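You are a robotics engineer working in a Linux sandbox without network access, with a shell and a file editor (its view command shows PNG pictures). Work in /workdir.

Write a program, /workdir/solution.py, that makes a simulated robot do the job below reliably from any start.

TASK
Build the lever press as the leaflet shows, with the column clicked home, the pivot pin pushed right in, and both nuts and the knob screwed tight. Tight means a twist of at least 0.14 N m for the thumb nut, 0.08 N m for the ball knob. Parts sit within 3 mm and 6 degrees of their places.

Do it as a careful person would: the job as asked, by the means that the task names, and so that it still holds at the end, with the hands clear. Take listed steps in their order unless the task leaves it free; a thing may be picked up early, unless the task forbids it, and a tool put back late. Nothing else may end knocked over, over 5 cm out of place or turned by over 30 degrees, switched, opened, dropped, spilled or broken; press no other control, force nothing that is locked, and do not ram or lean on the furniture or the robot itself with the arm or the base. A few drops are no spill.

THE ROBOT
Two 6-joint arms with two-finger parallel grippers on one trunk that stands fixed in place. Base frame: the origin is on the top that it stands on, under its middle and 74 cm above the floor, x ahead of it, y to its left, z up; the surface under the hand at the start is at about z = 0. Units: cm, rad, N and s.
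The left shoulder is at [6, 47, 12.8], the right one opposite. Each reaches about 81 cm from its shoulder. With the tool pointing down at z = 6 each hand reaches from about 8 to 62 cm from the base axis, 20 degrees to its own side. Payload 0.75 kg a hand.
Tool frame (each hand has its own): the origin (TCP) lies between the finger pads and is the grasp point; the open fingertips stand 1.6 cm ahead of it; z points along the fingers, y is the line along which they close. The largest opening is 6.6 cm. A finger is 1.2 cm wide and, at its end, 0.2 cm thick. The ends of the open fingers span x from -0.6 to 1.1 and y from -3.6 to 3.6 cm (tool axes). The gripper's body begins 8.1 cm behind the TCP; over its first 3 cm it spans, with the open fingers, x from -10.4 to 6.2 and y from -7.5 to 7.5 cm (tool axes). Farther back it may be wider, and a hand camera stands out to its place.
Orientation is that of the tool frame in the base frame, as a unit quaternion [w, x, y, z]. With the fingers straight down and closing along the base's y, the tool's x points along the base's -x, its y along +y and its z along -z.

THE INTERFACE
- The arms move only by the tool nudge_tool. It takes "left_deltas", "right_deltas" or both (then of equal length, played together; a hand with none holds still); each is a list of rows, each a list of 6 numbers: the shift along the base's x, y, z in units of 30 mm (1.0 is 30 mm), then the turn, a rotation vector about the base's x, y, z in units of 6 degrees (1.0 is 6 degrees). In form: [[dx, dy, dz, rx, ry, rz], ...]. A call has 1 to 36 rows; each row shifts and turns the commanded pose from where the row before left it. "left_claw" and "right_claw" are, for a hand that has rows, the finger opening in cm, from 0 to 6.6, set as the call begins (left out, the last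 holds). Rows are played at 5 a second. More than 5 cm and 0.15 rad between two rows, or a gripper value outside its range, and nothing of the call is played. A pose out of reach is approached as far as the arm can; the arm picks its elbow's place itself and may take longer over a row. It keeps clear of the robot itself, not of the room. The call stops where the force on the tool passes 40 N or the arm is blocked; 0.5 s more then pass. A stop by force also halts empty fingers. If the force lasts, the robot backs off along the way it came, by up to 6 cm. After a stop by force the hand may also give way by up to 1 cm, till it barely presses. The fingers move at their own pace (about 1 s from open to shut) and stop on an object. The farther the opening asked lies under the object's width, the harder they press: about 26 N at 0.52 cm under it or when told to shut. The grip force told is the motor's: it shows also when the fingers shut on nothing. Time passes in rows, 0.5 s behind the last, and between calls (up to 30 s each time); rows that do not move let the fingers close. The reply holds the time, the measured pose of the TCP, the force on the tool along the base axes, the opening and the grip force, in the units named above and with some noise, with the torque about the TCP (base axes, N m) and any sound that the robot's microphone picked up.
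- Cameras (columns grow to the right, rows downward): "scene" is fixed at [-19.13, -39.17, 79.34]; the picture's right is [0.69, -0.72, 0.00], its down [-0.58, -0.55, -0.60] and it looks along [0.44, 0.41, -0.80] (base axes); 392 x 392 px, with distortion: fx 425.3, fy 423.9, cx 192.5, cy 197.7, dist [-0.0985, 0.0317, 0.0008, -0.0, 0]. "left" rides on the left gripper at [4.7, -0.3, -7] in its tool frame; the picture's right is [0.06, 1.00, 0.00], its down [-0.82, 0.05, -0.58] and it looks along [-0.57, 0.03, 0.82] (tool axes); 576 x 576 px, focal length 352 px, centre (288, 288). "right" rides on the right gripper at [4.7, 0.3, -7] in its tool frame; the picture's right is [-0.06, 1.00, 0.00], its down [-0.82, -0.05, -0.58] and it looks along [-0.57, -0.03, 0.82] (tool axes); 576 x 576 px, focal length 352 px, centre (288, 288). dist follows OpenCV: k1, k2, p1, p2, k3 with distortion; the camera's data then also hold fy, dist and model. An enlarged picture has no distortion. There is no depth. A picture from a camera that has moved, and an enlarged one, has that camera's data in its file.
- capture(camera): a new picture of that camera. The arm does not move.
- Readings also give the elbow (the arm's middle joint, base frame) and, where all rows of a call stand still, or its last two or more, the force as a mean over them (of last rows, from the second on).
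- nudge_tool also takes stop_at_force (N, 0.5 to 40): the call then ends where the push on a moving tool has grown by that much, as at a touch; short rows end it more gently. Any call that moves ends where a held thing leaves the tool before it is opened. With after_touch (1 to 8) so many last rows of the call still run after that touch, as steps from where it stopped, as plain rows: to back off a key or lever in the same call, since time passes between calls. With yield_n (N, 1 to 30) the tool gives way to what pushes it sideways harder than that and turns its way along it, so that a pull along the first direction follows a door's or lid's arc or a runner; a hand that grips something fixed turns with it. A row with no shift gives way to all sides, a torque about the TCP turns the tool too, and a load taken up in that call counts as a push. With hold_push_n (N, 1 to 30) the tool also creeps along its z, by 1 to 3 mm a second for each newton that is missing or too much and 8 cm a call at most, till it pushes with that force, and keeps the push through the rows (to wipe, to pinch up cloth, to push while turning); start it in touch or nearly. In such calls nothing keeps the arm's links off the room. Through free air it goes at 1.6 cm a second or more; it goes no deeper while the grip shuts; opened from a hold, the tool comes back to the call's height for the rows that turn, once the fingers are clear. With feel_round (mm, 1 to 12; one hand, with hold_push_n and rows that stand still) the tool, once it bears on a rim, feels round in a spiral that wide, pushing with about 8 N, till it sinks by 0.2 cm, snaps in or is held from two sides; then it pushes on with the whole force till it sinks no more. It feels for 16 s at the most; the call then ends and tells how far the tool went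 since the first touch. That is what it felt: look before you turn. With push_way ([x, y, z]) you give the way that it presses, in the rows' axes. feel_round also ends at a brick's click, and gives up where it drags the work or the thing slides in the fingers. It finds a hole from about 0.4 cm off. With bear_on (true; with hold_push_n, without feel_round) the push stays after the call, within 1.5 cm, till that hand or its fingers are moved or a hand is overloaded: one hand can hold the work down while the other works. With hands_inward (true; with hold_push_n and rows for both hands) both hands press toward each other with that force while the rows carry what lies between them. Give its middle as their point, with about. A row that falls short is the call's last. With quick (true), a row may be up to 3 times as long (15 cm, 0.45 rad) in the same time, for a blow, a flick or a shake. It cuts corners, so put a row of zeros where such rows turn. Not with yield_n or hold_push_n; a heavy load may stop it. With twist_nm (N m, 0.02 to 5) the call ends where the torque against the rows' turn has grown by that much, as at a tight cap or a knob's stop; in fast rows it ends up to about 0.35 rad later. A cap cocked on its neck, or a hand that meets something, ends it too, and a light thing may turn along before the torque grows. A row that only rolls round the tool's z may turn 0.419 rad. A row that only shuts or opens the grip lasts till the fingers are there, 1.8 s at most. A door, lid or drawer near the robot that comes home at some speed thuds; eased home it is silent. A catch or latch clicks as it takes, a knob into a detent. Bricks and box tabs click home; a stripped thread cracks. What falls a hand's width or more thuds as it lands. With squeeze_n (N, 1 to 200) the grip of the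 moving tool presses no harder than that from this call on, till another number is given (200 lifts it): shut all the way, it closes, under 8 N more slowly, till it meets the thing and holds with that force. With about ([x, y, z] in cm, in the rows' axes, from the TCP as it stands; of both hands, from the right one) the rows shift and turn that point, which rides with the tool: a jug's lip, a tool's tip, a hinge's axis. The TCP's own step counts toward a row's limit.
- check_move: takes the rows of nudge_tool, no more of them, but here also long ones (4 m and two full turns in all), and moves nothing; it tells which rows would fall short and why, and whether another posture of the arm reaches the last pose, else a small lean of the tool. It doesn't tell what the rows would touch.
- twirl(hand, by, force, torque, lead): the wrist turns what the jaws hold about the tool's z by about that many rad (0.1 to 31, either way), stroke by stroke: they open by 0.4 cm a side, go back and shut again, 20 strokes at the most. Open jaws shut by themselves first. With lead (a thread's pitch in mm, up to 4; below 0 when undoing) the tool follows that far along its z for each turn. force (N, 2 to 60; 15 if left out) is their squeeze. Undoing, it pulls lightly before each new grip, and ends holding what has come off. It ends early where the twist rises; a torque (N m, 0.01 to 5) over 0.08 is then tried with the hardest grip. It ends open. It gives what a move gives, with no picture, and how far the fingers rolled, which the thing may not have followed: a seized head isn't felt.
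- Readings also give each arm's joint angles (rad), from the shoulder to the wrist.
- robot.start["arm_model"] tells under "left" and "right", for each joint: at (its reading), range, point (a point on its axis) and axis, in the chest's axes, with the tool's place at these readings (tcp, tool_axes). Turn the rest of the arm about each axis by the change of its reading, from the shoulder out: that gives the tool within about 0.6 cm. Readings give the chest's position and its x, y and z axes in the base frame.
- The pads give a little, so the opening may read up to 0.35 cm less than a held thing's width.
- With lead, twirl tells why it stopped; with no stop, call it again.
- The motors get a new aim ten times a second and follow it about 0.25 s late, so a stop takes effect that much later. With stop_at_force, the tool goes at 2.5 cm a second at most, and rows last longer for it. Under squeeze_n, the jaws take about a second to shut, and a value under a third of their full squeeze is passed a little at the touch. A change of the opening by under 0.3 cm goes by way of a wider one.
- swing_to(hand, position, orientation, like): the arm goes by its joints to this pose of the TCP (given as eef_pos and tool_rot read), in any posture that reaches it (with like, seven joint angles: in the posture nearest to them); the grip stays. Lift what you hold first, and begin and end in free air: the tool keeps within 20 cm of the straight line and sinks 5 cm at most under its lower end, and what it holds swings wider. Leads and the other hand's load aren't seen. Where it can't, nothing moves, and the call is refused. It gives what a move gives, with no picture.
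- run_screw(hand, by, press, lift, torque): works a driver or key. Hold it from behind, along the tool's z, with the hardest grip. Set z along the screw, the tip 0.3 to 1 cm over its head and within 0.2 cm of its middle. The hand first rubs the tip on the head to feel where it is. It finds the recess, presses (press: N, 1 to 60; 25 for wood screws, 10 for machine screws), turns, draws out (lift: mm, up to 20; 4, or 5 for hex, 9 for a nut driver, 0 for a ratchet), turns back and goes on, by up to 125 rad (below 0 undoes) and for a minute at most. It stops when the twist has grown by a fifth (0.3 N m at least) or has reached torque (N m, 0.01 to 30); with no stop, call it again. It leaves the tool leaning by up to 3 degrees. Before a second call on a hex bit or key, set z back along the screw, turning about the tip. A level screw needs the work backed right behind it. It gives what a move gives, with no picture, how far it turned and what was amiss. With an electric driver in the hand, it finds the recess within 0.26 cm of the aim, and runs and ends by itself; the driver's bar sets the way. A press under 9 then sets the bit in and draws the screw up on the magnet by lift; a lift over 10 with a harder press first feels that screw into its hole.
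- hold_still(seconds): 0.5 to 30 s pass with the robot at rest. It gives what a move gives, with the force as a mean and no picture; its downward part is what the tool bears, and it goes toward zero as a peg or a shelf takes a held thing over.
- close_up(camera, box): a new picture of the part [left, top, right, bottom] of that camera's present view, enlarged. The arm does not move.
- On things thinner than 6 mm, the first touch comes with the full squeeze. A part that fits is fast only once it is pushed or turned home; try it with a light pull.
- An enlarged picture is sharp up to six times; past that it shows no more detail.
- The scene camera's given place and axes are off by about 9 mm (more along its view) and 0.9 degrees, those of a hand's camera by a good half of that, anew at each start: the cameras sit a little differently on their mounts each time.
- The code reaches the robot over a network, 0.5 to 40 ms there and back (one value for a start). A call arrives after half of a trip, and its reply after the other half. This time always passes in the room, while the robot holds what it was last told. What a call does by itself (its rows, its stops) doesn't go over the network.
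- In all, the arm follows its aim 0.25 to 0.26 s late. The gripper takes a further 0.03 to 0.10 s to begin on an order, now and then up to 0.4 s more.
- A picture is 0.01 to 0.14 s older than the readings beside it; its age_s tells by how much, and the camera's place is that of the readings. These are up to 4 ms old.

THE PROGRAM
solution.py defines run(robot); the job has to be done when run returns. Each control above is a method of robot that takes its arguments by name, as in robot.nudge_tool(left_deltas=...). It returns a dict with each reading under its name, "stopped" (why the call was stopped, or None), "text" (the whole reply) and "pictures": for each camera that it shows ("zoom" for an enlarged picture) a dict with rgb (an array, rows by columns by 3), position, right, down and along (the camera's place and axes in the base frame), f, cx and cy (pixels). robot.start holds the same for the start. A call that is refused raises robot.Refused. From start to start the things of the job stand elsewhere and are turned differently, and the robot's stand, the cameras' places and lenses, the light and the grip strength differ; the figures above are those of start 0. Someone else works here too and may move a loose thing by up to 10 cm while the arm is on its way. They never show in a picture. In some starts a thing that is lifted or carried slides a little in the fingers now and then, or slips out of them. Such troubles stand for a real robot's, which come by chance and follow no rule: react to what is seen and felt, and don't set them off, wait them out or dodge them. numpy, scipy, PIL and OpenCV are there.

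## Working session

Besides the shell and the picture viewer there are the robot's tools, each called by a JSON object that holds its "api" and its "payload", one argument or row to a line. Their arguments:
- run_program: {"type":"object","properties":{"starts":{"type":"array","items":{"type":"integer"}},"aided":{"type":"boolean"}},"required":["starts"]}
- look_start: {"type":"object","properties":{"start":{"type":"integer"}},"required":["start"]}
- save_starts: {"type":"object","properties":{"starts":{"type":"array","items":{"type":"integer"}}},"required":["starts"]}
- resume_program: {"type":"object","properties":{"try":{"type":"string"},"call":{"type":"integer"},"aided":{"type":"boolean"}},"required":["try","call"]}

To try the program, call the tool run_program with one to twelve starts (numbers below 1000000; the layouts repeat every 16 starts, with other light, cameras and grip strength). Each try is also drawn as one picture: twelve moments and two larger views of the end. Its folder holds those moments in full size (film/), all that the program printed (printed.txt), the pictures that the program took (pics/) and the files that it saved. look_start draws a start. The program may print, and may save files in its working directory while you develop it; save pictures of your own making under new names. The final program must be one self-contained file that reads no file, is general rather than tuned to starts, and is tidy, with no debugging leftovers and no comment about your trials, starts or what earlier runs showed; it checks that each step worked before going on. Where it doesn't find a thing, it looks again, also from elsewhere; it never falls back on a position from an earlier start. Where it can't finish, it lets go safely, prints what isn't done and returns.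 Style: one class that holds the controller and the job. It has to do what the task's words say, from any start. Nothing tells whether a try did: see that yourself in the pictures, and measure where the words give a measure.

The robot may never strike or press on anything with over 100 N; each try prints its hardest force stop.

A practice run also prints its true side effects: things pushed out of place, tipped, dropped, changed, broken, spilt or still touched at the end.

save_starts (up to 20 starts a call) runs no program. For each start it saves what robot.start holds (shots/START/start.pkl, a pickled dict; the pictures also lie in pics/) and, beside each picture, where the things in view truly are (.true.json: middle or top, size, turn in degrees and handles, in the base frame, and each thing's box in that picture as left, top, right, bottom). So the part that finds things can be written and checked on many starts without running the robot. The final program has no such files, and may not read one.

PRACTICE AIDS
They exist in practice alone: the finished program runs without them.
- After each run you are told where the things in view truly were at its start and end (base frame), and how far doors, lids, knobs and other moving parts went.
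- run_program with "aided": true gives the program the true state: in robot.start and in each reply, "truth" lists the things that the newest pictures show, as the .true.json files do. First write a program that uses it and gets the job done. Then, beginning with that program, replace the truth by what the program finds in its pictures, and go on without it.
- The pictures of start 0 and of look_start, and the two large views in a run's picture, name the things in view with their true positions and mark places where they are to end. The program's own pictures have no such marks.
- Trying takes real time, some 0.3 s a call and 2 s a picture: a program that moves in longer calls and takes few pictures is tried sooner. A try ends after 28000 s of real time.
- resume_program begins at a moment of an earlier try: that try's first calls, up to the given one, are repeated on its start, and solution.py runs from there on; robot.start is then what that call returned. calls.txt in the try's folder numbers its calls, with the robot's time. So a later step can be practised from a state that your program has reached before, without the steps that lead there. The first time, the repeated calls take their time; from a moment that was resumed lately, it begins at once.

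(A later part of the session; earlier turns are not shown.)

```bash
cd /workdir; cat src/d_arm.py src/e_control.py
```

```text
# ---------------------------------------------------------------- the robot's body and kinematics

UPPER, FORE, HAND, CRANK = np.hypot(30, 5.95), 30.0, 19.99, np.arctan2(5.95, 30)
LOWEST = np.array([-2.9, -1.6, 0.62, -2.8, 0.3, -2.95])
HIGHEST = np.array([2.9, 1.15, 2.9, 2.8, 2.12, 2.95])
STRETCHED = 0.85
MIDDLE = np.array([0.9, 0.1, 1.5, 0, 1.5, 0])
PACE = np.array([0.06, 0.05, 0.07, 0.09, 0.09, 0.11])
ARM_SPREAD = np.array([0.008, 0.008, 0.008, 0.04, 0.04, 0.04, *[0.006] * 6, 0.4, 0.25, 0.3, 0.005, 0.005])
MOUNT_SPREAD = np.array([0.3, 0.3, 0.75, 0.006, 0.006, 0.006])
SLACK = np.array([0.06, 0.06, 0.06, 0.003, 0.003, 0.003])
HOLD_SPREAD = np.array([0.1, 0.03, 0.1, 0.012, 0.03, 0.012])
FOLLOW_SPREAD = np.array([0.06, 0.06, 0.06, 0.005, 0.005, 0.008])
STIFFNESS = np.array([120, 130, 550, 60, 150, 30]) * 145
PAD = np.array([0.3, 0, 1.0])

FINGERS = [make_shape([np.array([(x, s * y, z) for z, xs, ys in [(1.6, (-0.1, 0.89), (0, 0.18)), (-5, (-2.45, 2.26), (0.644, 2.91))]
                                 for x in xs for y in ys])], spacing=0.2) for s in (-1, 1)]
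CARRIAGE = make_shape([block(0.2, 0, 3.2, 1.6, -8.2, -5)], spacing=0.4)
PALM = make_shape([block(0, 0, 2.5, 7.6, -10.5, -8.1), block(4.5, 0, 1.9, 2.2, -12, -6.6),
                   block(-6.8, 0, 5, 3.2, -15, -9.5), block(0, 0, 4, 4, -24, -10)], spacing=0.4)
LINK = make_shape([block(0, 0, 4.5, 4.5, -3, 32)], spacing=0.8)
FOOT = make_shape([lathe(0, 0, (0, 11), (1, 11), sides=8) @ rot(Z * PI / 8), lathe(0, 0, (0, 7.6), (17, 7.6), sides=12),
                   block(-10.5, 0, 9, 4, 0, 5.2)], spacing=0.6)
POST = make_shape([lathe(0, 0, (0, 5.6), (4.2, 5.6), (8, 4), (11.5, 3), sides=12),
                   np.vstack([lathe(0, 0, (11, 2.3), sides=8), lathe(-20, 0, (55, 2.5), sides=8)])], spacing=0.5)
TABLE = make_shape([block(27.5, 0, 44.5, 60, -10, 0)], spacing=10)
WORKTOP = Bag(solids=[square(27, 0, (0, 43, 60))])


def links(arm, joints):
    """Frames of the upper arm, the forearm and the tool, and the joints' axes."""
    waist = rot(Z * arm.side * joints[0])
    upper = frame(arm.shoulder, waist @ rot(Y * (joints[1] + CRANK)))
    fore = frame(carry(upper, Z * UPPER), waist @ rot(Y * (joints[1] + joints[2])))
    rolled = fore[:3, :3] @ rot(Z * arm.side * joints[3])
    hand = rolled @ rot(Y * joints[4]) @ rot(Z * arm.side * joints[5])
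    tool = frame(carry(fore, Z * FORE) + hand[:, 2] * HAND, hand)
    axes = [arm.side * Z, waist[:, 1], waist[:, 1], arm.side * rolled[:, 2], rolled[:, 1], arm.side * hand[:, 2]]
    return upper, fore, tool, np.array(axes)


def forward(arm, joints):
    return links(arm, joints)[2]


def jacobian(arm, joints):
    """The tool's twist, in its own axes, for a turn of each joint."""
    _, fore, tool, axes = links(arm, joints)
    pivots = np.array([arm.shoulder] * 2 + [fore[:3, 3]] + [carry(fore, Z * FORE)] * 3)
    return np.hstack([np.cross(axes, tool[:3, 3] - pivots) @ tool[:3, :3], axes @ tool[:3, :3]]).T


def backward(arm, tool):
    """Joint angles for a tool pose, with the elbow up."""
    wrist = carry(tool, -Z * HAND) - arm.shoulder
    bend = np.arccos(np.clip((wrist @ wrist - UPPER ** 2 - FORE ** 2) / (2 * UPPER * FORE), -1, 1))
    waist = np.arctan2(wrist[1], wrist[0])
    lean = np.arctan2(norm(wrist[:2]), wrist[2]) - np.arctan2(FORE * np.sin(bend), UPPER + FORE * np.cos(bend))
    hand = (rot(Z * waist) @ rot(Y * (lean + bend))).T @ tool[:3, :3]
    return np.array([arm.side * waist, lean - CRANK, bend + CRANK, arm.side * np.arctan2(hand[1, 2], hand[0, 2]),
                     np.arccos(np.clip(hand[2, 2], -1, 1)), arm.side * np.arctan2(hand[2, 1], -hand[2, 0])])


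def stand(arm):
    """How the arm's foot is truly shifted and tilted. The errors are joint offsets, joint gains, shift and tilt."""
    return frame(arm.shoulder + arm.errors[12:15], rot([*arm.errors[15:17], 0])) @ frame(-arm.shoulder)


def true_joints(arm, joints):
    return joints + arm.errors[:6] + arm.errors[6:12] * (joints - MIDDLE)


def tool_at(arm, joints):
    """Where the tool truly is at these joint readings."""
    return stand(arm) @ forward(arm, true_joints(arm, joints))


def joints_for(arm, tool):
    """The joint readings that truly bring the tool to this pose."""
    return (backward(arm, inv(stand(arm)) @ tool) - arm.errors[:6] + arm.errors[6:12] * MIDDLE) / (1 + arm.errors[6:12])


def eye_jacobian(arm, joints):
    """The camera's twist, in its own axes, for a change of each error of the arm and of the mount."""
    turning = adjoint(inv(arm.mount)) @ jacobian(arm, true_joints(arm, joints))
    footing = adjoint(inv(tool_at(arm, joints) @ arm.mount) @ frame(arm.shoulder))[:, :5]
    return np.hstack([turning, turning * (joints - MIDDLE), footing, np.eye(6)])


def in_range(joints):
    return bool(np.all((joints > LOWEST) & (joints < HIGHEST)))


def strain(joints):
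    """How near the joints come to their limits, in one posture or several."""
    return np.exp(-np.minimum(joints - LOWEST, HIGHEST - joints).reshape(-1, 6).min(0) / 0.15).sum()


def finger_bodies(tool, opening):
    return [(finger, tool @ frame(Y * side * opening / 2)) for finger, side in zip(FINGERS, (-1, 1))]


def hand_bodies(tool, opening):
    return [*finger_bodies(tool, opening), (PALM, tool),
            *((CARRIAGE, tool @ frame(Y * side * (opening / 2 + 1.6))) for side in (-1, 1))]


def arm_bodies(arm, joints, opening=None):
    tool = tool_at(arm, joints)
    load = [(arm.load.shape, tool @ arm.hold)] if arm.load else []
    return [*hand_bodies(tool, opening or arm.opening), (LINK, links(arm, joints)[1]), *load]


def off_table(tool, opening):
    """Whether the hand keeps off the table; the fingertips may just touch it."""
    return all(carry(pose, shape.corners)[:, 2].min() > (-0.15 if shape in FINGERS else 0.5)
               for shape, pose in hand_bodies(tool, opening))


def pivot(vector):
    """A turn about the middle of the pads."""
    return frame(PAD, rot(vector)) @ frame(-PAD)


@lru_cache
def holds(name):
    """Ways to hold a part. Each has the part's pose in the tool's frame and tells how the part can rest when held so."""
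    entry, shape, found = KINDS[name], SHAPES[name], []
    rests = [resting(shape, down, 0, 0 * Z) for down in entry.rests]
    for rank, way in enumerate(entry.grips):
        for across in (way.across, -way.across)[:1 + (entry.turns == 1 or way.point[:2].any())]:
            for tilt in (0, 8, -8, 16, -16, *range(30, 181, 10), *range(-30, -180, -10)):
                ahead = rot(across * tilt * DEG) @ (-X if across[2] else -Z)
                tool = frame(way.point, np.column_stack([np.cross(across, ahead), across, ahead]))
                tool, opening = tool @ frame(-PAD * [tilt != 0 or name not in TWISTS, 1, 1]), min(way.width + 1.5, 6.6)
                if not way.blind[0] < tilt < way.blind[1] and gaps(hand_bodies(tool, way.width + 0.6), [(shape, frame())]) > 0:
                    lies = {k for k, pose in enumerate(rests) if any(off_table(pose @ spin @ tool, opening) for spin in entry.spins)}
                    found.append(Bag(pose=inv(tool), width=way.width, opening=opening, tilt=tilt, rank=rank, lies=lies,
                                     askew=abs(abs(tilt) - way.tilt if across[2] else tilt - way.tilt)))
    return found


def polar_pose(arm, bearing, reach, height, lean=0, roll=0, bank=0):
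    """A tool pose given round the shoulder; the angles are in degrees and the bearing grows toward the other arm."""
    outward = turn(Z * arm.side * bearing * DEG)
    attitude = turn(X * bank * DEG) @ turn(Y * (180 - lean) * DEG) @ turn(Z * arm.side * roll * DEG)
    return frame(arm.shoulder * [1, 1, 0]) @ outward @ frame([reach, 0, height]) @ attitude


def drawn_in(arm, tool, height, reach):
    """Joint angles for the tool raised to that height and drawn within that reach, or nearer if it must be."""
    outward = (tool[:3, 3] - arm.shoulder) * [1, 1, 0]
    for radius in np.arange(min(reach, norm(outward)), 0, -1.0):
        joints = joints_for(arm, frame(unit(outward) * radius - outward + Z * max(height - tool[2, 3], 0)) @ tool)
        if joints[2] > STRETCHED:
            break
    return np.clip(joints, LOWEST, HIGHEST)


def joint_line(start, end, pace=1.0):
    count = int(np.max(abs(end - start) / PACE) / pace) + 1
    return list(np.linspace(start, end, count + 1)[1:])


def straight_line(arm, start, end, stride=1.2):
    """Joint angles along a straight move of the tool, about `stride` cm apart."""
    change = twist_of(inv(start) @ end)
    count = int(max(norm(change[:3]), 15 * norm(change[3:])) / stride) + 1
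    return [joints_for(arm, start @ step(change * (k + 1) / count)) for k in range(count)]


def row_between(start, end):
    return np.array([*(end[:3, 3] - start[:3, 3]) / 3, *rotvec(end @ inv(start)) / (6 * DEG)])


def servo_lead(joints, sense):
    """How far each motor's aim must lie from its joint, against weight and friction, when moving in that sense."""
    reach = UPPER * np.sin(joints[1] + CRANK) + FORE * np.sin(joints[1] + joints[2])
    weight = np.array([0, -0.63 * (reach - 8.5), -7, 0, 0, 0])
    friction = np.array([2, 4 + 0.28 * reach, 2, 2.5, 3, 1.5])
    return (weight + friction * sense) / 1000


# ---------------------------------------------------------------- the controller and the job

SEATED = 0.16
UNSEEN = frame((25, 0, 1000))
PARK = (30, 19, 27, -5)
SURVEY = [(62, 37, 25), (68, 38, 24, -5, -95), (64, 38, 24, 10, 95), (86, 29, 27, 0, -20), (125, 19, 27, -5),
          (95, 19, 27, -5), (65, 19, 27, -5), (42, 35, 26, 5, 15), (14, 36, 26, 5, -15), (0, 19, 27, -5), PARK]


class Setback(Exception):
    """A step did not work out and may be tried again."""


class PressBuilder:
    def __init__(self, robot):
        self.robot, self.clicked = robot, False
        start = robot.start
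        self.arms = [Bag(name=name, side=side, shoulder=np.add(start["arm_model"][name]["point"][1], start["chest position"]),
                         errors=np.zeros(17), sense=np.zeros(6), bias=np.zeros(6), drag=np.zeros(6), load=None, claw=6.6, exit=0 * Z)
                     for name, side in (("left", -1), ("right", 1))]
        self.read(start)
        for arm in self.arms:
            arm.goal, arm.aim = arm.joints, forward(arm, arm.joints)
            picture = start["pictures"][arm.name]
            axes = rot(rotvec(np.column_stack([picture[key] for key in ("right", "down", "along")])))
            arm.mount = inv(arm.aim) @ frame(picture["position"], axes)
            arm.lens = lens_of(picture)
        self.things = [Bag(name=name, kind=entry, shape=SHAPES[name], seat=seat, pose=UNSEEN, host=None,
                           lost=True, near=False, worked=False, done=False, gap=np.inf, turned=0.0, tried=[])
                       for name, entry in KINDS.items() for seat in entry.places or [None]]
        self.parts = [thing for thing in self.things if thing.kind.host]
        self.body = [(POST, frame())] + [(FOOT, frame(arm.shoulder * [1, 1, 0])) for arm in self.arms]
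        self.named = {thing.name: thing for thing in self.things}
        for name, seat in IN_HOLDER.items():
            self.attach(self.named[name], self.named["holder"], seat)

    # ------------------------------------------------------------ moving the joints

    def ask(self, control, **arguments):
        """Calls the robot and listens for the column's catch."""
        reply = getattr(self.robot, control)(**arguments)
        self.clicked |= any(sound in reply["text"].partition("heard")[2] for sound in ("snap", "click"))
        return reply

    def read(self, reply):
        """Takes in the readings; the TCP's place refines the coarser joint angles."""
        self.reply = reply
        for arm in self.arms:
            coarse = np.delete(reply[f"{arm.name}_joint angles"], 2)
            tool = forward(arm, coarse)
            lever = tool[:3, :3] @ jacobian(arm, coarse)[:3]
            miss = reply[f"{arm.name}_eef_pos"] - tool[:3, 3]
            arm.joints = coarse + lever.T @ np.linalg.solve(lever @ lever.T + 300 * np.eye(3), miss)
            arm.opening = reply[f"{arm.name}_width"]
            arm.tool = tool_at(arm, arm.joints)

    def play(self, arm, orders):
        """Sends the motors' aims as rows. Tells whether all of them were played."""
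        rows = []
        for order in orders:
            aim, pieces = forward(arm, order), 2
            while pieces > 1:
                row = row_between(arm.aim, aim)
                rolling = max(norm(row[:3]), norm(np.cross(row[3:], aim[:3, 2]))) < 0.03
                pieces = int(max(norm(row[:3]), norm(row[3:])) / (3.9 if rolling else 1.4)) + 1
                row = (row / pieces).round(2)
                rows.append(row.tolist())
                arm.aim = frame(arm.aim[:3, 3] + 3 * row[:3], rot(row[3:] * 6 * DEG) @ arm.aim[:3, :3])
        for first in range(0, len(rows), 36):
            self.read(self.ask("nudge_tool", **{f"{arm.name}_deltas": rows[first:first + 36], f"{arm.name}_claw": arm.claw}))
            if self.reply["stopped"]:
                lost = "left the tool" in self.reply["stopped"]
                arm.goal, arm.aim = arm.joints, forward(arm, arm.joints + servo_lead(arm.joints, 0) + arm.bias)
                self.aim_at(arm, arm.joints)
                if lost and arm.load:
                    raise Setback(f"the {arm.load.name} slipped out of the fingers")
                return False
        return True

    def aim_at(self, arm, joints):
        """Goes a short way by the joints, which lands more exactly than rows do and sets the motors' aim anew."""
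        sense = np.clip((joints - arm.goal) / 0.004, -1, 1)
        aim = forward(arm, joints + servo_lead(joints, sense) + arm.bias + arm.drag * sense)
        quaternion = np.roll(Rotation.from_matrix(aim[:3, :3]).as_quat(), 1)
        try:
            self.read(self.ask("swing_to", hand=arm.name, position=aim[:3, 3].tolist(), orientation=quaternion.tolist(),
                               like=np.insert(joints, 2, 0).tolist()))
        except self.robot.Refused as why:
            self.note("refused", why)
            return False
        arm.goal, arm.sense, arm.aim = joints, sense, aim
        return True

    def allowed(self, arm, path, alone=False):
        """Whether the robot would let the arm follow these joint angles, now or once the other arm has left it alone."""
        poses = [arm.aim] + [forward(arm, joints) for joints in path[::-(len(path) // 30 + 1)][::-1]]
        try:
            reply = self.ask("check_move", **{f"{arm.name}_deltas": [row_between(*two).tolist() for two in zip(poses, poses[1:])]})
        except self.robot.Refused:
            return False
        return "fall short" not in reply["text"] or alone and "other arm" in reply["text"]

    def drive(self, arm, path, free=True, force=(0, 0, 0)):
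        """Follows joint angles, leading each motor by its sag and friction; in free air it learns these."""
        orders, stroke = [], np.ptp([arm.goal, *path], axis=0)
        for joints, push in zip(path, np.broadcast_to(force, (len(path), 3))):
            arm.goal, arm.sense = joints, np.clip(arm.sense + (joints - arm.goal) / 0.004, -1, 1)
            press = push @ arm.tool[:3, :3] @ jacobian(arm, joints)[:3] / STIFFNESS
            orders.append(joints + servo_lead(joints, arm.sense) + arm.bias + arm.drag * arm.sense + press)
        start = arm.tool
        if not self.play(arm, orders + orders[-1:]) and free:
            if norm((arm.tool - start)[:3, 3]) < 1 or arm.joints[2] > 1.3:
                raise Setback(f"the {arm.name} arm was stopped on its way")
            # In a stretched arm the joints' friction alone can read as an overload.
            rest = path[np.argmin(norm(path - arm.joints, axis=1)):]
            self.drive(arm, [joints for a, b in zip([arm.joints, *rest], rest) for joints in joint_line(a, b, 0.3)])
        elif free:
            miss = np.clip(arm.goal - arm.joints, -0.03, 0.03) * (stroke > 0.009)
            arm.bias = arm.bias + 0.5 * miss
            arm.drag = np.clip(arm.drag + 0.2 * miss * arm.sense, -0.004, 0.008)

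    def settle(self, arm, goal, point=PAD, within=(0.06, 0.15), back=Z, tries=8):
        """Brings a point of the tool within (sideways, upright) cm of its goal. The joints stick, so each try
        draws back and comes in afresh from the same side, with what the last one taught."""
        start, end = joints_for(arm, frame(0.9 * back) @ goal), joints_for(arm, goal)
        away = start - np.where(end - start > -0.002, 0.016, -0.016) * [1, 0.5, 1, 1, 1, 1]
        for count in range(tries):
            miss, twist = carry(goal, point) - carry(arm.tool, point), rotvec(inv(goal) @ arm.tool)
            if max(norm(miss[:2]) / within[0], abs(miss[2]) / within[1], norm(twist) / 0.013) < 1 + 0.15 * count:
                return
            self.drive(arm, [start, away], free=False)
            if not self.aim_at(arm, end):
                self.drive(arm, joint_line(arm.goal, end, 0.2), free=False)
            arm.bias = arm.bias + (0.4 if count else 0.7) * np.clip(end - arm.joints, -0.015, 0.015)

    def glide(self, arm, goal, stride=0.8, free=True):
        """Moves the tool in a straight line."""
        self.drive(arm, straight_line(arm, tool_at(arm, arm.goal), goal, stride), free)

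    def wiggle(self, arm, goal, way, push, sway=3.0, roll=0.02):
        """Pushes toward a pose with about that force (N), swaying and rolling a little so that nothing sticks."""
        joints, angles = joints_for(arm, goal), np.arange(16) * PI / 3
        size = np.minimum(np.minimum(angles + 1, angles[::-1]) / 3, 1)
        circle = np.column_stack([np.cos(angles), np.sin(angles), 0 * angles]) * size[:, None] @ rot(swing(Z, way + 1e-6)).T
        arm.goal, arm.sense = joints, np.zeros(6)
        self.drive(arm, joints + np.outer(roll * size * np.sin(1.5 * angles), np.eye(6)[5]), free=False, force=sway * circle + push * way)

    def spin(self, arm, tool, roll):
        """Rolls the wrist to that angle, clockwise from behind, with the tool at that place. Gives the twist
        (N m) that the wrist then bears, from its torque and from how far it trails."""
        joints, start, end = joints_for(arm, tool), arm.goal[5], arm.side * roll
        path = [np.append(joints[:5], angle) for angle in np.linspace(start, end, int(abs(end - start) / 0.35) + 2)]
        arm.goal, arm.sense = path[0], np.zeros(6)
        self.drive(arm, path, free=False)
        torque = -np.dot(self.reply[f"{arm.name}_ft_torque"], arm.tool[:3, 2]) - 0.06
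        return (torque + 14 * arm.side * (arm.goal - arm.joints)[5]) / 2

    def set_claw(self, arm, opening, rows=4):
        arm.claw = float(min(opening, 6.6))
        self.read(self.ask("nudge_tool", **{f"{arm.name}_deltas": [[0] * 6] * rows, f"{arm.name}_claw": arm.claw}))

    def route(self, arm, goal):
        """The shortest of several ways to a tool pose, over or round things, that keeps clear of them; or None."""
        other, end = self.arms[arm is self.arms[0]], joints_for(arm, goal)
        obstacles = self.scenery() + [(TABLE, frame())] + arm_bodies(other, other.joints)
        need = np.minimum(*(gaps(arm_bodies(arm, joints), obstacles, 3.0) for joints in (arm.joints, end))) - 0.3
        paths = []
        for height, reach in [(h, r) for r in (70, 36, 24) for h in (0, 10, 15, 20, 25, 29, 33)]:
            stops = [arm.goal, *(drawn_in(arm, tool, height, r) for tool, r in
                                 ((arm.tool, 70), (arm.tool, reach), (goal, reach), (goal, 70))), end]
            paths.append([joints for a, b in zip(stops, stops[1:]) for joints in joint_line(a, b)])
        best = Bag(room=-1.5, path=None)
        for path in sorted(paths, key=len):
            room = 0.0
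            for joints in path:
                left = gaps(arm_bodies(arm, joints), obstacles, 3.0)
                room = min(room, np.where(left < np.minimum(need, 0.8), -9, left - need).min())
                if room <= best.room:
                    break
            if room > best.room and self.allowed(arm, path):
                best = Bag(room=room, path=path)
                if room == 0:
                    break
        return best.path

    def travel(self, arm, goal):
        path = self.route(arm, goal)
        if path is None:
            raise Setback(f"the {arm.name} arm has no clear way")
        self.drive(arm, path)

    def rise(self, arm, height):
        """Lifts the hand by that much, or up to where it is clear of everything."""
        if arm.tool[2, 3] < 25:
            self.drive(arm, joint_line(arm.goal, drawn_in(arm, arm.tool, min(arm.tool[2, 3] + height, 26), 70), 0.5), free=False)

    def park(self, arm):
        goal = polar_pose(arm, *PARK)
        if norm(arm.tool[:3, 3] - goal[:3, 3]) > 5:
            self.travel(arm, goal)

    def make_way(self, arm):
        self.park(self.arms[arm is self.arms[0]])
```

```bash
cd /workdir; cat src/f_sight.py
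```

```text
    # ------------------------------------------------------------ seeing

    def look(self, arm):
        picture = self.ask("capture", camera=arm.name)["pictures"][arm.name]
        return Bag(**vars(lens_of(picture)), rgb=np.array(picture["rgb"], np.uint8)[..., :3].copy(), arm=arm, joints=arm.joints,
                   opening=arm.opening, eye=arm.tool @ arm.mount, doubt=np.diag((2.5 * SLACK) ** 2), slack=np.zeros(6), fits=[])

    def scenery(self, *without):
        """Shapes and poses of all that stands on the table."""
        things = [(t.shape, t.pose) for t in self.things if t.pose is not None and t not in without]
        return things + self.body

    def screens(self, view, *without):
        """What may hide a thing, in the camera's frame."""
        back, arm = inv(view.eye), view.arm
        standing = self.scenery(*without, *(thing for thing in self.things if self.root(thing).lost))
        bodies = finger_bodies(inv(arm.mount), view.opening - 0.15) + [(shape, back @ pose) for shape, pose in standing]
        if arm.load and arm.load not in without:
            bodies.append((arm.load.shape, inv(arm.mount) @ arm.hold))
        return bodies

    def find_mount(self, arm, views):
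        """Places the camera on the hand by the outline of the open fingers, and takes the table's colour."""
        pair = make_shape([carry(pose, finger.solids[0]) for finger, pose in finger_bodies(frame(), 6.6)])
        pair.edges = pair.edges[pair.edges[:, 2] > -3.5] * (np.arange(18) != 15)
        given, lever = inv(arm.mount), adjoint(arm.mount)
        spread = lever * MOUNT_SPREAD ** 2 @ lever.T
        blend = Bag(**vars(arm.lens), rgb=np.sort([view.rgb for view in views], axis=0)[2 * len(views) // 3])
        fit = max((snap(blend, pair, start, spread, reach=0.4, anchor=given) for depth in np.arange(-2.5, 2.6, 0.5)
                   for start in slide(blend, pair, [frame(depth * Z) @ given], 1.2, count=2)), key=lambda f: f.score)
        arm.mount = arm.seen_mount = inv(fit.pose)
        arm.mount_weight = 0.3 * lever.T @ fit.information @ lever + np.diag(MOUNT_SPREAD ** -2)
        arm.table = np.median(np.vstack([blurred(view, 0.8)[self.bare(view)][::50].copy() for view in views]), 0)

    def bare(self, view, *without):
        """The pixels that look at the table and at nothing known on it."""
        back = inv(view.eye)
        known = cv2.dilate(silhouettes(view, self.screens(view, *without)), np.ones((11, 11)))
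        return (silhouettes(view, [(WORKTOP, back)]) > 0) & (known == 0)

    def calibrate(self, views):
        """Adjusts the arms' errors, the camera mounts and the places of the things to all that the views show."""
        marks = [thing for thing in self.things if not self.root(thing).lost]
        first = 46 + 3 * len(marks)
        size = first + 6 * len(views)
        for last in (False, False, False, True):
            weight = np.diag(np.concatenate([*[ARM_SPREAD ** -2, np.zeros(6)] * 2, np.full(first - 46, 0.01),
                                             *[SLACK ** -2] * len(views)]))
            for k, arm in enumerate(self.arms):
                weight[23 * k + 17:23 * k + 23, 23 * k + 17:23 * k + 23] = arm.mount_weight
            pull = -weight @ np.concatenate([*(np.append(a.errors, twist_of(inv(a.seen_mount) @ a.mount)) for a in self.arms),
                                             np.zeros(first - 46), *(view.slack for view in views)])
            levers = np.zeros((len(views), 6, size))
            for k, view in enumerate(views):
                own = 23 * self.arms.index(view.arm)
                view.eye = tool_at(view.arm, view.joints) @ view.arm.mount @ step(view.slack)
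                levers[k, :, own:own + 23] = eye_jacobian(view.arm, view.joints)
                levers[k, :, first + 6 * k:first + 6 * k + 6] = np.eye(6)
                for thing, fit in view.fits:
                    expected, column = inv(view.eye) @ thing.pose, 46 + 3 * marks.index(thing)
                    miss = twist_of(inv(expected) @ fit.pose)
                    lever = -adjoint(inv(expected)) @ levers[k]
                    lever[:, column:column + 3] = np.eye(6)[:, [0, 1, 5]]
                    trust = tempered(fit)
                    trust = trust / (1 + (miss @ trust @ miss / 16) * fit.checked)
                    fit.checked = True
                    weight += lever.T @ trust @ lever
                    pull += lever.T @ trust @ miss
            if last:
                break
            change = np.linalg.solve(weight, pull)
            for arm, part in zip(self.arms, change[:46].reshape(2, 23)):
                arm.errors, arm.mount = arm.errors + part[:17], arm.mount @ step(part[17:])
                arm.tool = tool_at(arm, arm.joints)
            for thing, (x, y, yaw) in zip(marks, change[46:first].reshape(-1, 3)):
                thing.pose = thing.pose @ frame((x, y, 0), rot(Z * yaw))
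            for view, part in zip(views, change[first:].reshape(-1, 6)):
                view.slack = view.slack + part
        covariance = np.linalg.inv(weight)
        for view, lever in zip(views, levers):
            view.doubt = lever @ covariance @ lever.T

    def rate(self, view, thing, fit, screens):
        """Weighs a fit's score by how much of the thing shows and has the right colour."""
        fit.score *= min(1.0, fit.length / 7)
        points = carry(fit.pose, thing.shape.core)
        pixels = project(view, points)
        shown = ((pixels > 0) & (pixels < view.size - 1)).all(1) & ~screened(points, screens)
        if shown.any():
            share = coloured(sample(blurred(view, 0.8), pixels[None, shown]) - view.arm.table, thing.kind.colour).mean()
            fit.score *= min(1.0, 0.3 + share)
        return fit

    def match(self, view, thing, pose, wander=0.1):
        """Fits a thing where it is expected to stand, give or take `wander` cm."""
        shape, seen, screens = thing.shape, inv(view.eye) @ pose, self.screens(view, thing)
        if thing.lost and not thing.host:
            screens += [(rider.shape, seen @ inv(thing.pose) @ rider.pose) for rider in self.family(thing) if rider is not thing]
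        lever = adjoint(inv(seen))
        spread = lever @ view.doubt @ lever.T + level_spread(pose, wander, wander / shape.radius + 0.02)
        sigma = np.sqrt(np.linalg.eigvalsh(spread[:3, :3])[-1])
        starts = [seen] * int(sigma < 0.3) + slide(view, shape, [seen], 0.2 + 2.2 * sigma, screens, 1 + (sigma > 0.8))
        fits = [self.rate(view, thing, snap(view, shape, start, spread, screens, anchor=seen), screens) for start in starts or [seen]]
        return max(fits, key=lambda fit: fit.score - 0.01 * (norm((fit.pose - seen)[:3, 3]) / sigma) ** 2)

    def showing(self, view, thing, pose):
        """How well a view shows a thing at that pose: the share of it that is seen, and more when it is near."""
        points = carry(inv(view.eye) @ pose, thing.shape.core)
        pixels = project(view, points)
        shown = (points[:, 2] > 5) & ((pixels > 5) & (pixels < view.size - 6)).all(1)
        if shown.any():
            shown &= ~screened(points, self.screens(view, thing))
        least = 0.55 if thing.shape.radius < 4 else 0.35 if thing.shape.radius < 10 else 0.2
        return (shown.mean() > least) * shown.mean() * view.f / max(points[:, 2].mean(), 5)

    def seeds(self, thing, views, *floors):
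        """Places on the table or the floors where a patch of the thing's colour and size shows, with their views."""
        found, sides = [], thing.shape.high - thing.shape.low
        for view in views:
            for pixel, area in zip(*blobs(view, view.arm.table, thing.kind.colour, self.bare(view, thing, *floors))):
                way = view.eye[:3, :3] @ rays(view, pixel)
                distance = (sides[2] / 2 - view.eye[2, 3]) / min(way[2], -0.01)
                size = np.log(area * (distance / view.f) ** 2 / (0.4 * sides @ np.roll(sides, 1)))
                if -1.8 < size < 1.4 and distance < 60:
                    found.append((abs(size) + distance / 30, view, view.eye[:3, 3] + way * distance))
        return [entry[1:] for entry in sorted(found, key=lambda entry: entry[0])]

    def guesses(self, view, thing, place, downs, lean):
        """Likely poses of a thing near that place with one of those sides down, give or take `lean`; the best first."""
        shape, back, screens, eye = thing.shape, inv(view.eye), self.screens(view, thing), view.eye[:3, 3]
        found = []
        for down in downs:
            turns = thing.kind.turns if abs(down[2]) > 0.99 else 1
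            yaws = np.arange(0, 2 * PI / turns, min(0.3, 0.9 / shape.radius)) if turns else [0]
            poses = [back @ resting(shape, down, yaw, place) for yaw in yaws]
            height, best = carry(view.eye @ poses[0], shape.middle)[2], Bag(score=0)
            for start in slide(view, shape, poses, 0.6 + 0.4 * shape.radius, screens):
                start = along_ray(view.eye @ start, shape.middle, eye, height)
                lever = adjoint(inv(back @ start))
                spread = lever @ view.doubt @ lever.T + level_spread(start, 1.0, 0.15, lean)
                fit = self.rate(view, thing, snap(view, shape, back @ start, spread, screens, 0.4), screens)
                best = fit if fit.score > best.score else best
            if best.score:
                pose = view.eye @ best.pose
                pose = grounded(shape, pose, -pose[2, :3] if lean else down, eye)
                found += [(best.score, pose), (best.score, half_turned(shape, pose))][:1 + (turns == 1)]
        return sorted(found, key=lambda entry: -entry[0])[:8]

    def lodged(self, thing, pose, eye, floors):
        """Draws a pose toward the eye until it no longer cuts into one of the floors."""
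        for _ in range(30):
            if not floors or gaps([(thing.shape, pose)], [(floor.shape, floor.pose) for floor in floors]).min() > -0.2:
                break
            pose = frame(0.25 * unit(eye - carry(pose, thing.shape.middle))) @ pose
        return pose

    def support(self, thing, pose, views, wander):
        """How well the views that should show a thing at that pose bear it out. A pose that explains more edges is worth more."""
        shares = [(self.showing(view, thing, pose), view) for view in views]
        fits = [(share, view, self.match(view, thing, pose, wander)) for share, view in shares if share > 0]
        total = sum(share for share, _, _ in fits) + 2
        score = (sum(share * fit.score for share, _, fit in fits) + 0.6) / total
        length = sum(share * fit.length for share, _, fit in fits) / total
        return Bag(pose=pose, fits=fits, score=score, worth=(score - 0.25) * length ** 0.5)

    def discover(self, thing, views, seeds, downs=(-Z,), floors=(), lean=0.0):
        """The pose that the views bear out best: near one of the seeds, where the thing last was, or in its holder."""
        holder, tried = self.named["holder"], []
        haunts = [thing.pose, holder.pose @ IN_HOLDER[thing.name]] if thing.name in IN_HOLDER else [thing.pose]
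        best = max((self.support(thing, pose, views, 0.3) for pose in haunts), key=lambda find: find.score)
        others = self.scenery(*floors, *(other for other in self.things if self.root(other).lost))
        for view, place in seeds:
            if best.score > 0.62 and (len(downs) == 1 or len(tried) > 2):
                break
            if sum(norm(place - other) < 1.5 for other in tried) < 2 + (len(downs) > 1):
                tried.append(place)
                wander = 0.15 + 40 * np.sqrt(view.doubt[3, 3] + view.doubt[4, 4])
                for score, pose in self.guesses(view, thing, place, downs, lean):
                    pose = self.lodged(thing, pose, view.eye[:3, 3], floors)
                    if score > max(best.score - 0.1, 0.33) and (not floors or gaps([(thing.shape, pose)], others).min() > -0.6):
                        find = self.support(thing, pose, views, wander)
                        same = norm(carry(pose, thing.shape.middle) - carry(best.pose, thing.shape.middle)) < 2
                        best = max(best, find, key=lambda f: f.worth if same and len(downs) > 1 else f.score)
        return best

    def find_leaflet(self, views):
        """The leaflet faces the robot; it stands where its rim lies on edges and its print inside the rim."""
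        leaflet = self.named["leaflet"]
        places = np.stack(np.meshgrid(np.arange(36, 72, 0.8), np.arange(-26, 26, 0.8), 0), -1).reshape(-1, 1, 3)
        edges = leaflet.shape.edges[::9]
        outward = unit(np.cross(edges[:, 3:6], [-0.88, 0, 0.47]))
        outward *= np.sign(((edges[:, :3] - leaflet.shape.middle) * outward).sum(1))[:, None]
        yaws = np.arange(-6, 7, 3) * DEG
        scores = np.zeros((len(yaws), len(places)))
        for view in views:
            hidden = cv2.dilate(silhouettes(view, self.screens(view, leaflet)), np.ones((15, 15)))[::4, ::4]
            strength = np.pad((edge_maps(view, (0, 0), view.size // 4, 4).max(0) * (hidden == 0))[1:-1, 1:-1], 1)
            for score, yaw in zip(scores, yaws):
                for offset, weight in ((0, 1), (-2, 0.3), (1.6, -0.7), (3, -0.6)):
                    points = carry(inv(view.eye), places + (edges[:, :3] + offset * outward) @ rot(Z * yaw).T)
                    score += weight * sample(strength, project(view, points) / 4).sum(1)
        yaw, place = np.unravel_index(scores.argmax(), scores.shape)
        leaflet.pose, leaflet.lost = frame(places[place, 0], rot(Z * yaws[yaw])), False

    def survey(self):
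        """Looks over the whole table with both hands, finds the kit and learns the arms' errors from it."""
        views = []
        for arm in self.arms:
            self.drive(arm, joint_line(arm.goal, backward(arm, polar_pose(arm, *PARK))), free=False)
            self.aim_at(arm, arm.goal)
        for arm in self.arms:
            for entry in SURVEY:
                with suppress(Setback):
                    self.drive(arm, joint_line(arm.goal, backward(arm, polar_pose(arm, *entry))))
                views.append(self.look(arm))
            self.find_mount(arm, views[-len(SURVEY):])
        self.calibrate(views)
        for thing in sorted(self.things, key=lambda t: PLAINEST_FIRST.index(t.name)):
            if thing.name == "leaflet":
                self.find_leaflet(views)
            elif thing.name in IN_HOLDER:
                self.attach(thing, thing.host, IN_HOLDER[thing.name])
            elif (find := self.discover(thing, views, self.seeds(thing, views)[:40])).score > 0.42:
                self.adopt(thing, find)
                for _, view, fit in find.fits:
                    view.fits += [(thing, fit)] * int(fit.score > 0.45)
                self.calibrate(views)

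    def adopt(self, thing, find):
        self.note("found", thing.name, round(find.score, 2), carry(find.pose, thing.shape.middle), find.pose[2, :3])
        self.move_to(thing, find.pose)
        thing.lost = False

    def look_from(self, arm, tool):
        """A view from that tool pose, between the open fingers; None if there is no way there."""
        self.make_way(arm)
        path = self.route(arm, tool)
        if path:
            self.drive(arm, path)
            if arm.claw < 6.6:
                self.set_claw(arm, 6.6, 2)
            return self.look(arm)

    def views_of(self, thing, way, count=3):
        """Takes views of a thing from several sides, first from where a shift along that way shows best."""
        middle, eyes = carry(thing.pose, thing.shape.middle), []
        for arm in sorted(self.arms, key=lambda a: norm(a.tool[:3, 3] - middle)):
            for tool in self.viewpoints(arm, thing, way):
                eye = unit((tool @ arm.mount)[:3, 3] - middle)
                if all(norm(eye - other) > 0.6 for other in eyes) and (view := self.look_from(arm, tool)):
                    eyes.append(eye)
                    yield view
                if len(eyes) == count:
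                    return

    def examine(self, thing, floors):
        """Looks closely at where a thing seems to be, and finds whether and how it lies there."""
        middle = carry(thing.pose, thing.shape.middle)
        views = list(self.views_of(thing, thing.pose[2, :3], 5 if thing.shape.ball else 3))
        seeds = [seed for seed in self.seeds(thing, views, *floors) if norm((seed[1] - middle)[:2]) < 3 + thing.shape.radius]
        find = self.discover(thing, views, seeds[:6], thing.kind.rests, floors)
        self.note("examined", thing.name, round(find.score, 2), carry(find.pose, thing.shape.middle), find.pose[2, :3])
        if find.score < 0.62 and thing.kind.host:
            leaning = self.discover(thing, views, seeds[:2], leanings(thing.kind.turns), floors, 0.12)
            self.note("leaning", thing.name, round(leaning.score, 2), carry(leaning.pose, thing.shape.middle), leaning.pose[2, :3])
            find = leaning if leaning.score > find.score + 0.07 else find
        if thing.shape.ball:
            centre = thing.shape.ball[0]
            flat = flat_side([(view, carry(fit.pose, centre)) for _, view, fit in find.fits])
            find.pose = frame(carry(find.pose, centre), rot(swing(-Z, flat))) @ frame(-centre)
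        for _, view, fit in find.fits:
            self.note(view, thing, fit, find.pose)
        return find

    def seek(self, thing):
        """Looks for a thing again, first near where it last was and then all over the table."""
        floors = [t for t in self.things if t.name in ("base", "holder") and thing.kind.host and not t.lost]
        outlooks = [(arm, frame(3 * Z) @ polar_pose(arm, *entry)) for arm in self.arms for entry in SURVEY]
        best, views, examined = Bag(score=0.45, pose=thing.pose), [], []
        for arm, tool in sorted(outlooks, key=lambda outlook: norm((carry(outlook[1], (-10, 0, 27)) - thing.pose[:3, 3])[:2])):
            if best.score > 0.58:
                break
            if view := self.look_from(arm, tool):
                views.append(view)
                seeds = [seed for seed in self.seeds(thing, [view], *floors) if all(norm(seed[1] - old) > 2.5 for old in examined)]
                hint = self.discover(thing, views[-2:], seeds[:6], thing.kind.rests, floors)
                place = carry(hint.pose, thing.shape.middle)
                if hint.score > 0.36 and all(norm(place - old) > 2.5 for old in examined):
                    examined.append(place)
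                    self.move_to(thing, hint.pose)
                    best = max(best, self.examine(thing, floors), key=lambda find: find.score)
        self.move_to(thing, best.pose)
        if best.score == 0.45:
            raise Setback(f"the {thing.name} is nowhere to be seen")
        self.adopt(thing, best)

    def lose(self, view, thing):
        """Notes that a thing is missing from the view, alone or together with what it sat on."""
        while thing.host and self.spot(view, thing.host) is None:
            thing = thing.host
        thing.lost, thing.done = True, thing.done and not thing.host
        return Setback(f"the {thing.name} is not where it was")

    def move_to(self, thing, pose):
        """Notes a new pose for a thing and for all that is joined to it."""
        for member in self.family(thing):
            if member is not thing and (thing.done or not thing.host):
                member.pose = pose @ inv(thing.pose) @ member.pose
        thing.pose = pose

    def attach(self, thing, host, seat):
        thing.host, thing.pose, thing.lost = host, host.pose @ seat, False

    def root(self, thing):
        return self.root(thing.host) if thing.host else thing

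    def family(self, thing):
        return [t for t in self.things if t.pose is not None and self.root(t) is self.root(thing)]

    def vantage(self, arm, thing, tool):
        """That tool pose, or one a little aside from which more of the thing shows."""
        best, obstacles, room = Bag(length=-1, tool=tool), self.scenery(), None
        across = unit(tool[:3, 1] * [1, 1, 0])
        for x, y in ((0, 0), (3, 0), (-3, 0), (0, 3), (0, -3), (2, 3), (2, -3), (-2, 3), (-2, -3)):
            moved = frame(x * np.cross(Z, across) + y * across) @ tool
            joints = joints_for(arm, moved)
            gap = gaps(arm_bodies(arm, joints), obstacles, 1.5).min()
            room = gap if room is None else room
            if in_range(joints) and gap >= room:
                view = Bag(**vars(arm.lens), arm=arm, eye=moved @ arm.mount, opening=arm.opening)
                length = outline(view, thing.shape, inv(view.eye) @ thing.pose, self.screens(view, thing)).weight.sum()
                if length / (1 + 0.05 * np.hypot(x, y)) > best.length:
                    best = Bag(length=length / (1 + 0.05 * np.hypot(x, y)), tool=moved)
        return best.tool

    def viewpoints(self, arm, thing, way):
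        """Tool poses from which a shift of the thing along that way (in its own axes) shows, the best first."""
        found, obstacles = [], self.scenery() + [(TABLE, frame())]
        middle, distance = carry(thing.pose, thing.shape.middle), 14 + 0.7 * thing.shape.radius
        for yaw, tilt, farther in [(y, t, f) for y in np.arange(12) * PI / 6 for t in (-0.3, 0, 0.3) for f in (0, 7)]:
            tool = frame(middle, rot(Z * yaw) @ rot(Y * (PI - tilt))) @ frame(-carry(arm.mount, Z * (distance + farther)))
            joints = joints_for(arm, tool)
            if in_range(joints) and joints[2] > STRETCHED and gaps(arm_bodies(arm, joints, 6.6), obstacles, 2.0).min() > 1.8:
                view = Bag(**vars(arm.lens), arm=arm, eye=tool @ arm.mount, opening=6.6)
                seen = inv(view.eye) @ thing.pose
                line = outline(view, thing.shape, seen, self.screens(view, thing), 100)
                found.append((line.weight @ abs(trace(view, line, seen)[2][:, :3] @ way) / (1 + strain(joints)), tool))
        return [tool for _, tool in sorted(found, key=lambda entry: -entry[0])]

    def shortfall(self, view, thing):
        """How far a part lies from its place on its host; endless if it doesn't show there."""
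        seen, entry = self.spot(view, self.named[thing.kind.host]), thing.kind
        if seen is None:
            return np.inf
        home, screens = inv(view.eye) @ seen @ thing.seat, self.screens(view, thing)
        loose, starts = abs(entry.way), [frame(-entry.way * gap) for gap in np.arange(0, entry.depth + 0.5, 0.4)]
        if thing.name == "lever":
            loose, starts = X + 0.5 * Z, starts + [frame((x, 0, 0.1)) @ AHEAD for x in (-1, -0.5, 0, 0.5)]
        spread = np.append(0.05 + 0.3 * loose ** 3, [0.02, 0.02, 0.02])
        fits = [self.rate(view, thing, snap(view, thing.shape, home @ start, spread, screens, 0.25), screens) for start in starts]
        fit = max(fits, key=lambda f: f.score + 0.02 * (f is fits[0]))
        self.note(view, thing, fit, seen @ thing.seat)
        if fit.score < 0.4:
            return np.inf
        thing.offset = inv(home) @ fit.pose
        return norm(thing.offset[:3, 3] * loose)

    def inspect(self, thing):
        """Measures how far a part is from home, from further sides if the first view leaves doubt."""
        self.attach(thing, self.named[thing.kind.host], thing.seat)
        found = [np.inf]
        for view in self.views_of(thing, X if thing.name == "lever" else thing.kind.way):
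            found.append(self.shortfall(view, thing))
            if found[-1] < SEATED or np.isfinite(found).sum() > 1:
                break
        covered = any(self.root(later) is self.root(thing) for later in self.parts[self.parts.index(thing) + 1:-1])
        thing.gap = 0.0 if covered else min(found)
        thing.lost, thing.done = thing.gap == np.inf, thing.worked and thing.gap < SEATED + 0.04 * len(thing.tried[1:4])
        self.note("gap", np.array(found[1:]), self.true(thing))
        if not thing.lost and not thing.done:
            thing.pose = thing.pose @ thing.offset

    def follow(self, view, thing, seen):
        """Refines where this arm saw a thing a moment ago; None if it is no longer there."""
        fit = snap(view, thing.shape, inv(view.eye) @ seen, FOLLOW_SPREAD, self.screens(view, thing), 0.2)
        self.note(view, thing, fit, seen)
        return view.eye @ fit.pose if fit.score > 0.4 or fit.length < 5 else None

    def spot(self, view, thing):
        """Where a standing thing shows, as this arm reckons, or None. All that is joined to it is moved along."""
        fit = self.match(view, thing, thing.pose, 0.15)
        if fit.score < 0.6:
            wide = self.match(view, thing, thing.pose, 0.8)
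            fit = wide if wide.score > fit.score + 0.08 else fit
        self.note(view, thing, fit)
        if fit.score < 0.38:
            return None
        seen, middle = view.eye @ fit.pose, thing.shape.middle
        axes = rot(Z * heading(seen @ inv(thing.pose)) * (thing.kind.turns > 0 or thing.host is None))
        self.move_to(thing, frame((carry(seen, middle) - axes @ carry(thing.pose, middle)) * [1, 1, 0], axes) @ thing.pose)
        return seen

    def check_hold(self, view):
        """Measures how the load lies between the fingers: as it was grasped, unless it has plainly slid."""
        arm, thing = view.arm, view.arm.load
        back, screens = inv(arm.mount), self.screens(view, thing)
        lever = adjoint(inv(arm.hold) @ frame(PAD))
        fit = snap(view, thing.shape, back @ arm.hold, lever * HOLD_SPREAD ** 2 @ lever.T, screens, 0.2, back @ arm.grasp)
        if fit.score < 0.68:
            loose = lever * (HOLD_SPREAD * [5, 1, 5, 2, 3, 2]) ** 2 @ lever.T
            pivoted = [back @ pivot(Y * angle) @ arm.grasp for angle in np.arange(-15, 16) / 10]
            starts = slide(view, thing.shape, pivoted, 1.2, screens) + slide(view, thing.shape, [back @ arm.grasp], 1.2, screens, 2)
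            other = max((snap(view, thing.shape, start, loose, screens, 0.3, min(pivoted, key=lambda p: norm((p - start)[:3, :3])))
                         for start in starts), key=lambda f: f.score, default=fit)
            if other.score > fit.score + 0.05 + 1 / (other.length + 1):
                fit, arm.grasp = other, arm.mount @ other.pose
                self.note("SLID", self.true(thing))
        self.note(view, thing, fit)
        arm.hold = arm.mount @ fit.pose

    def note(self, *what):
        pass
```

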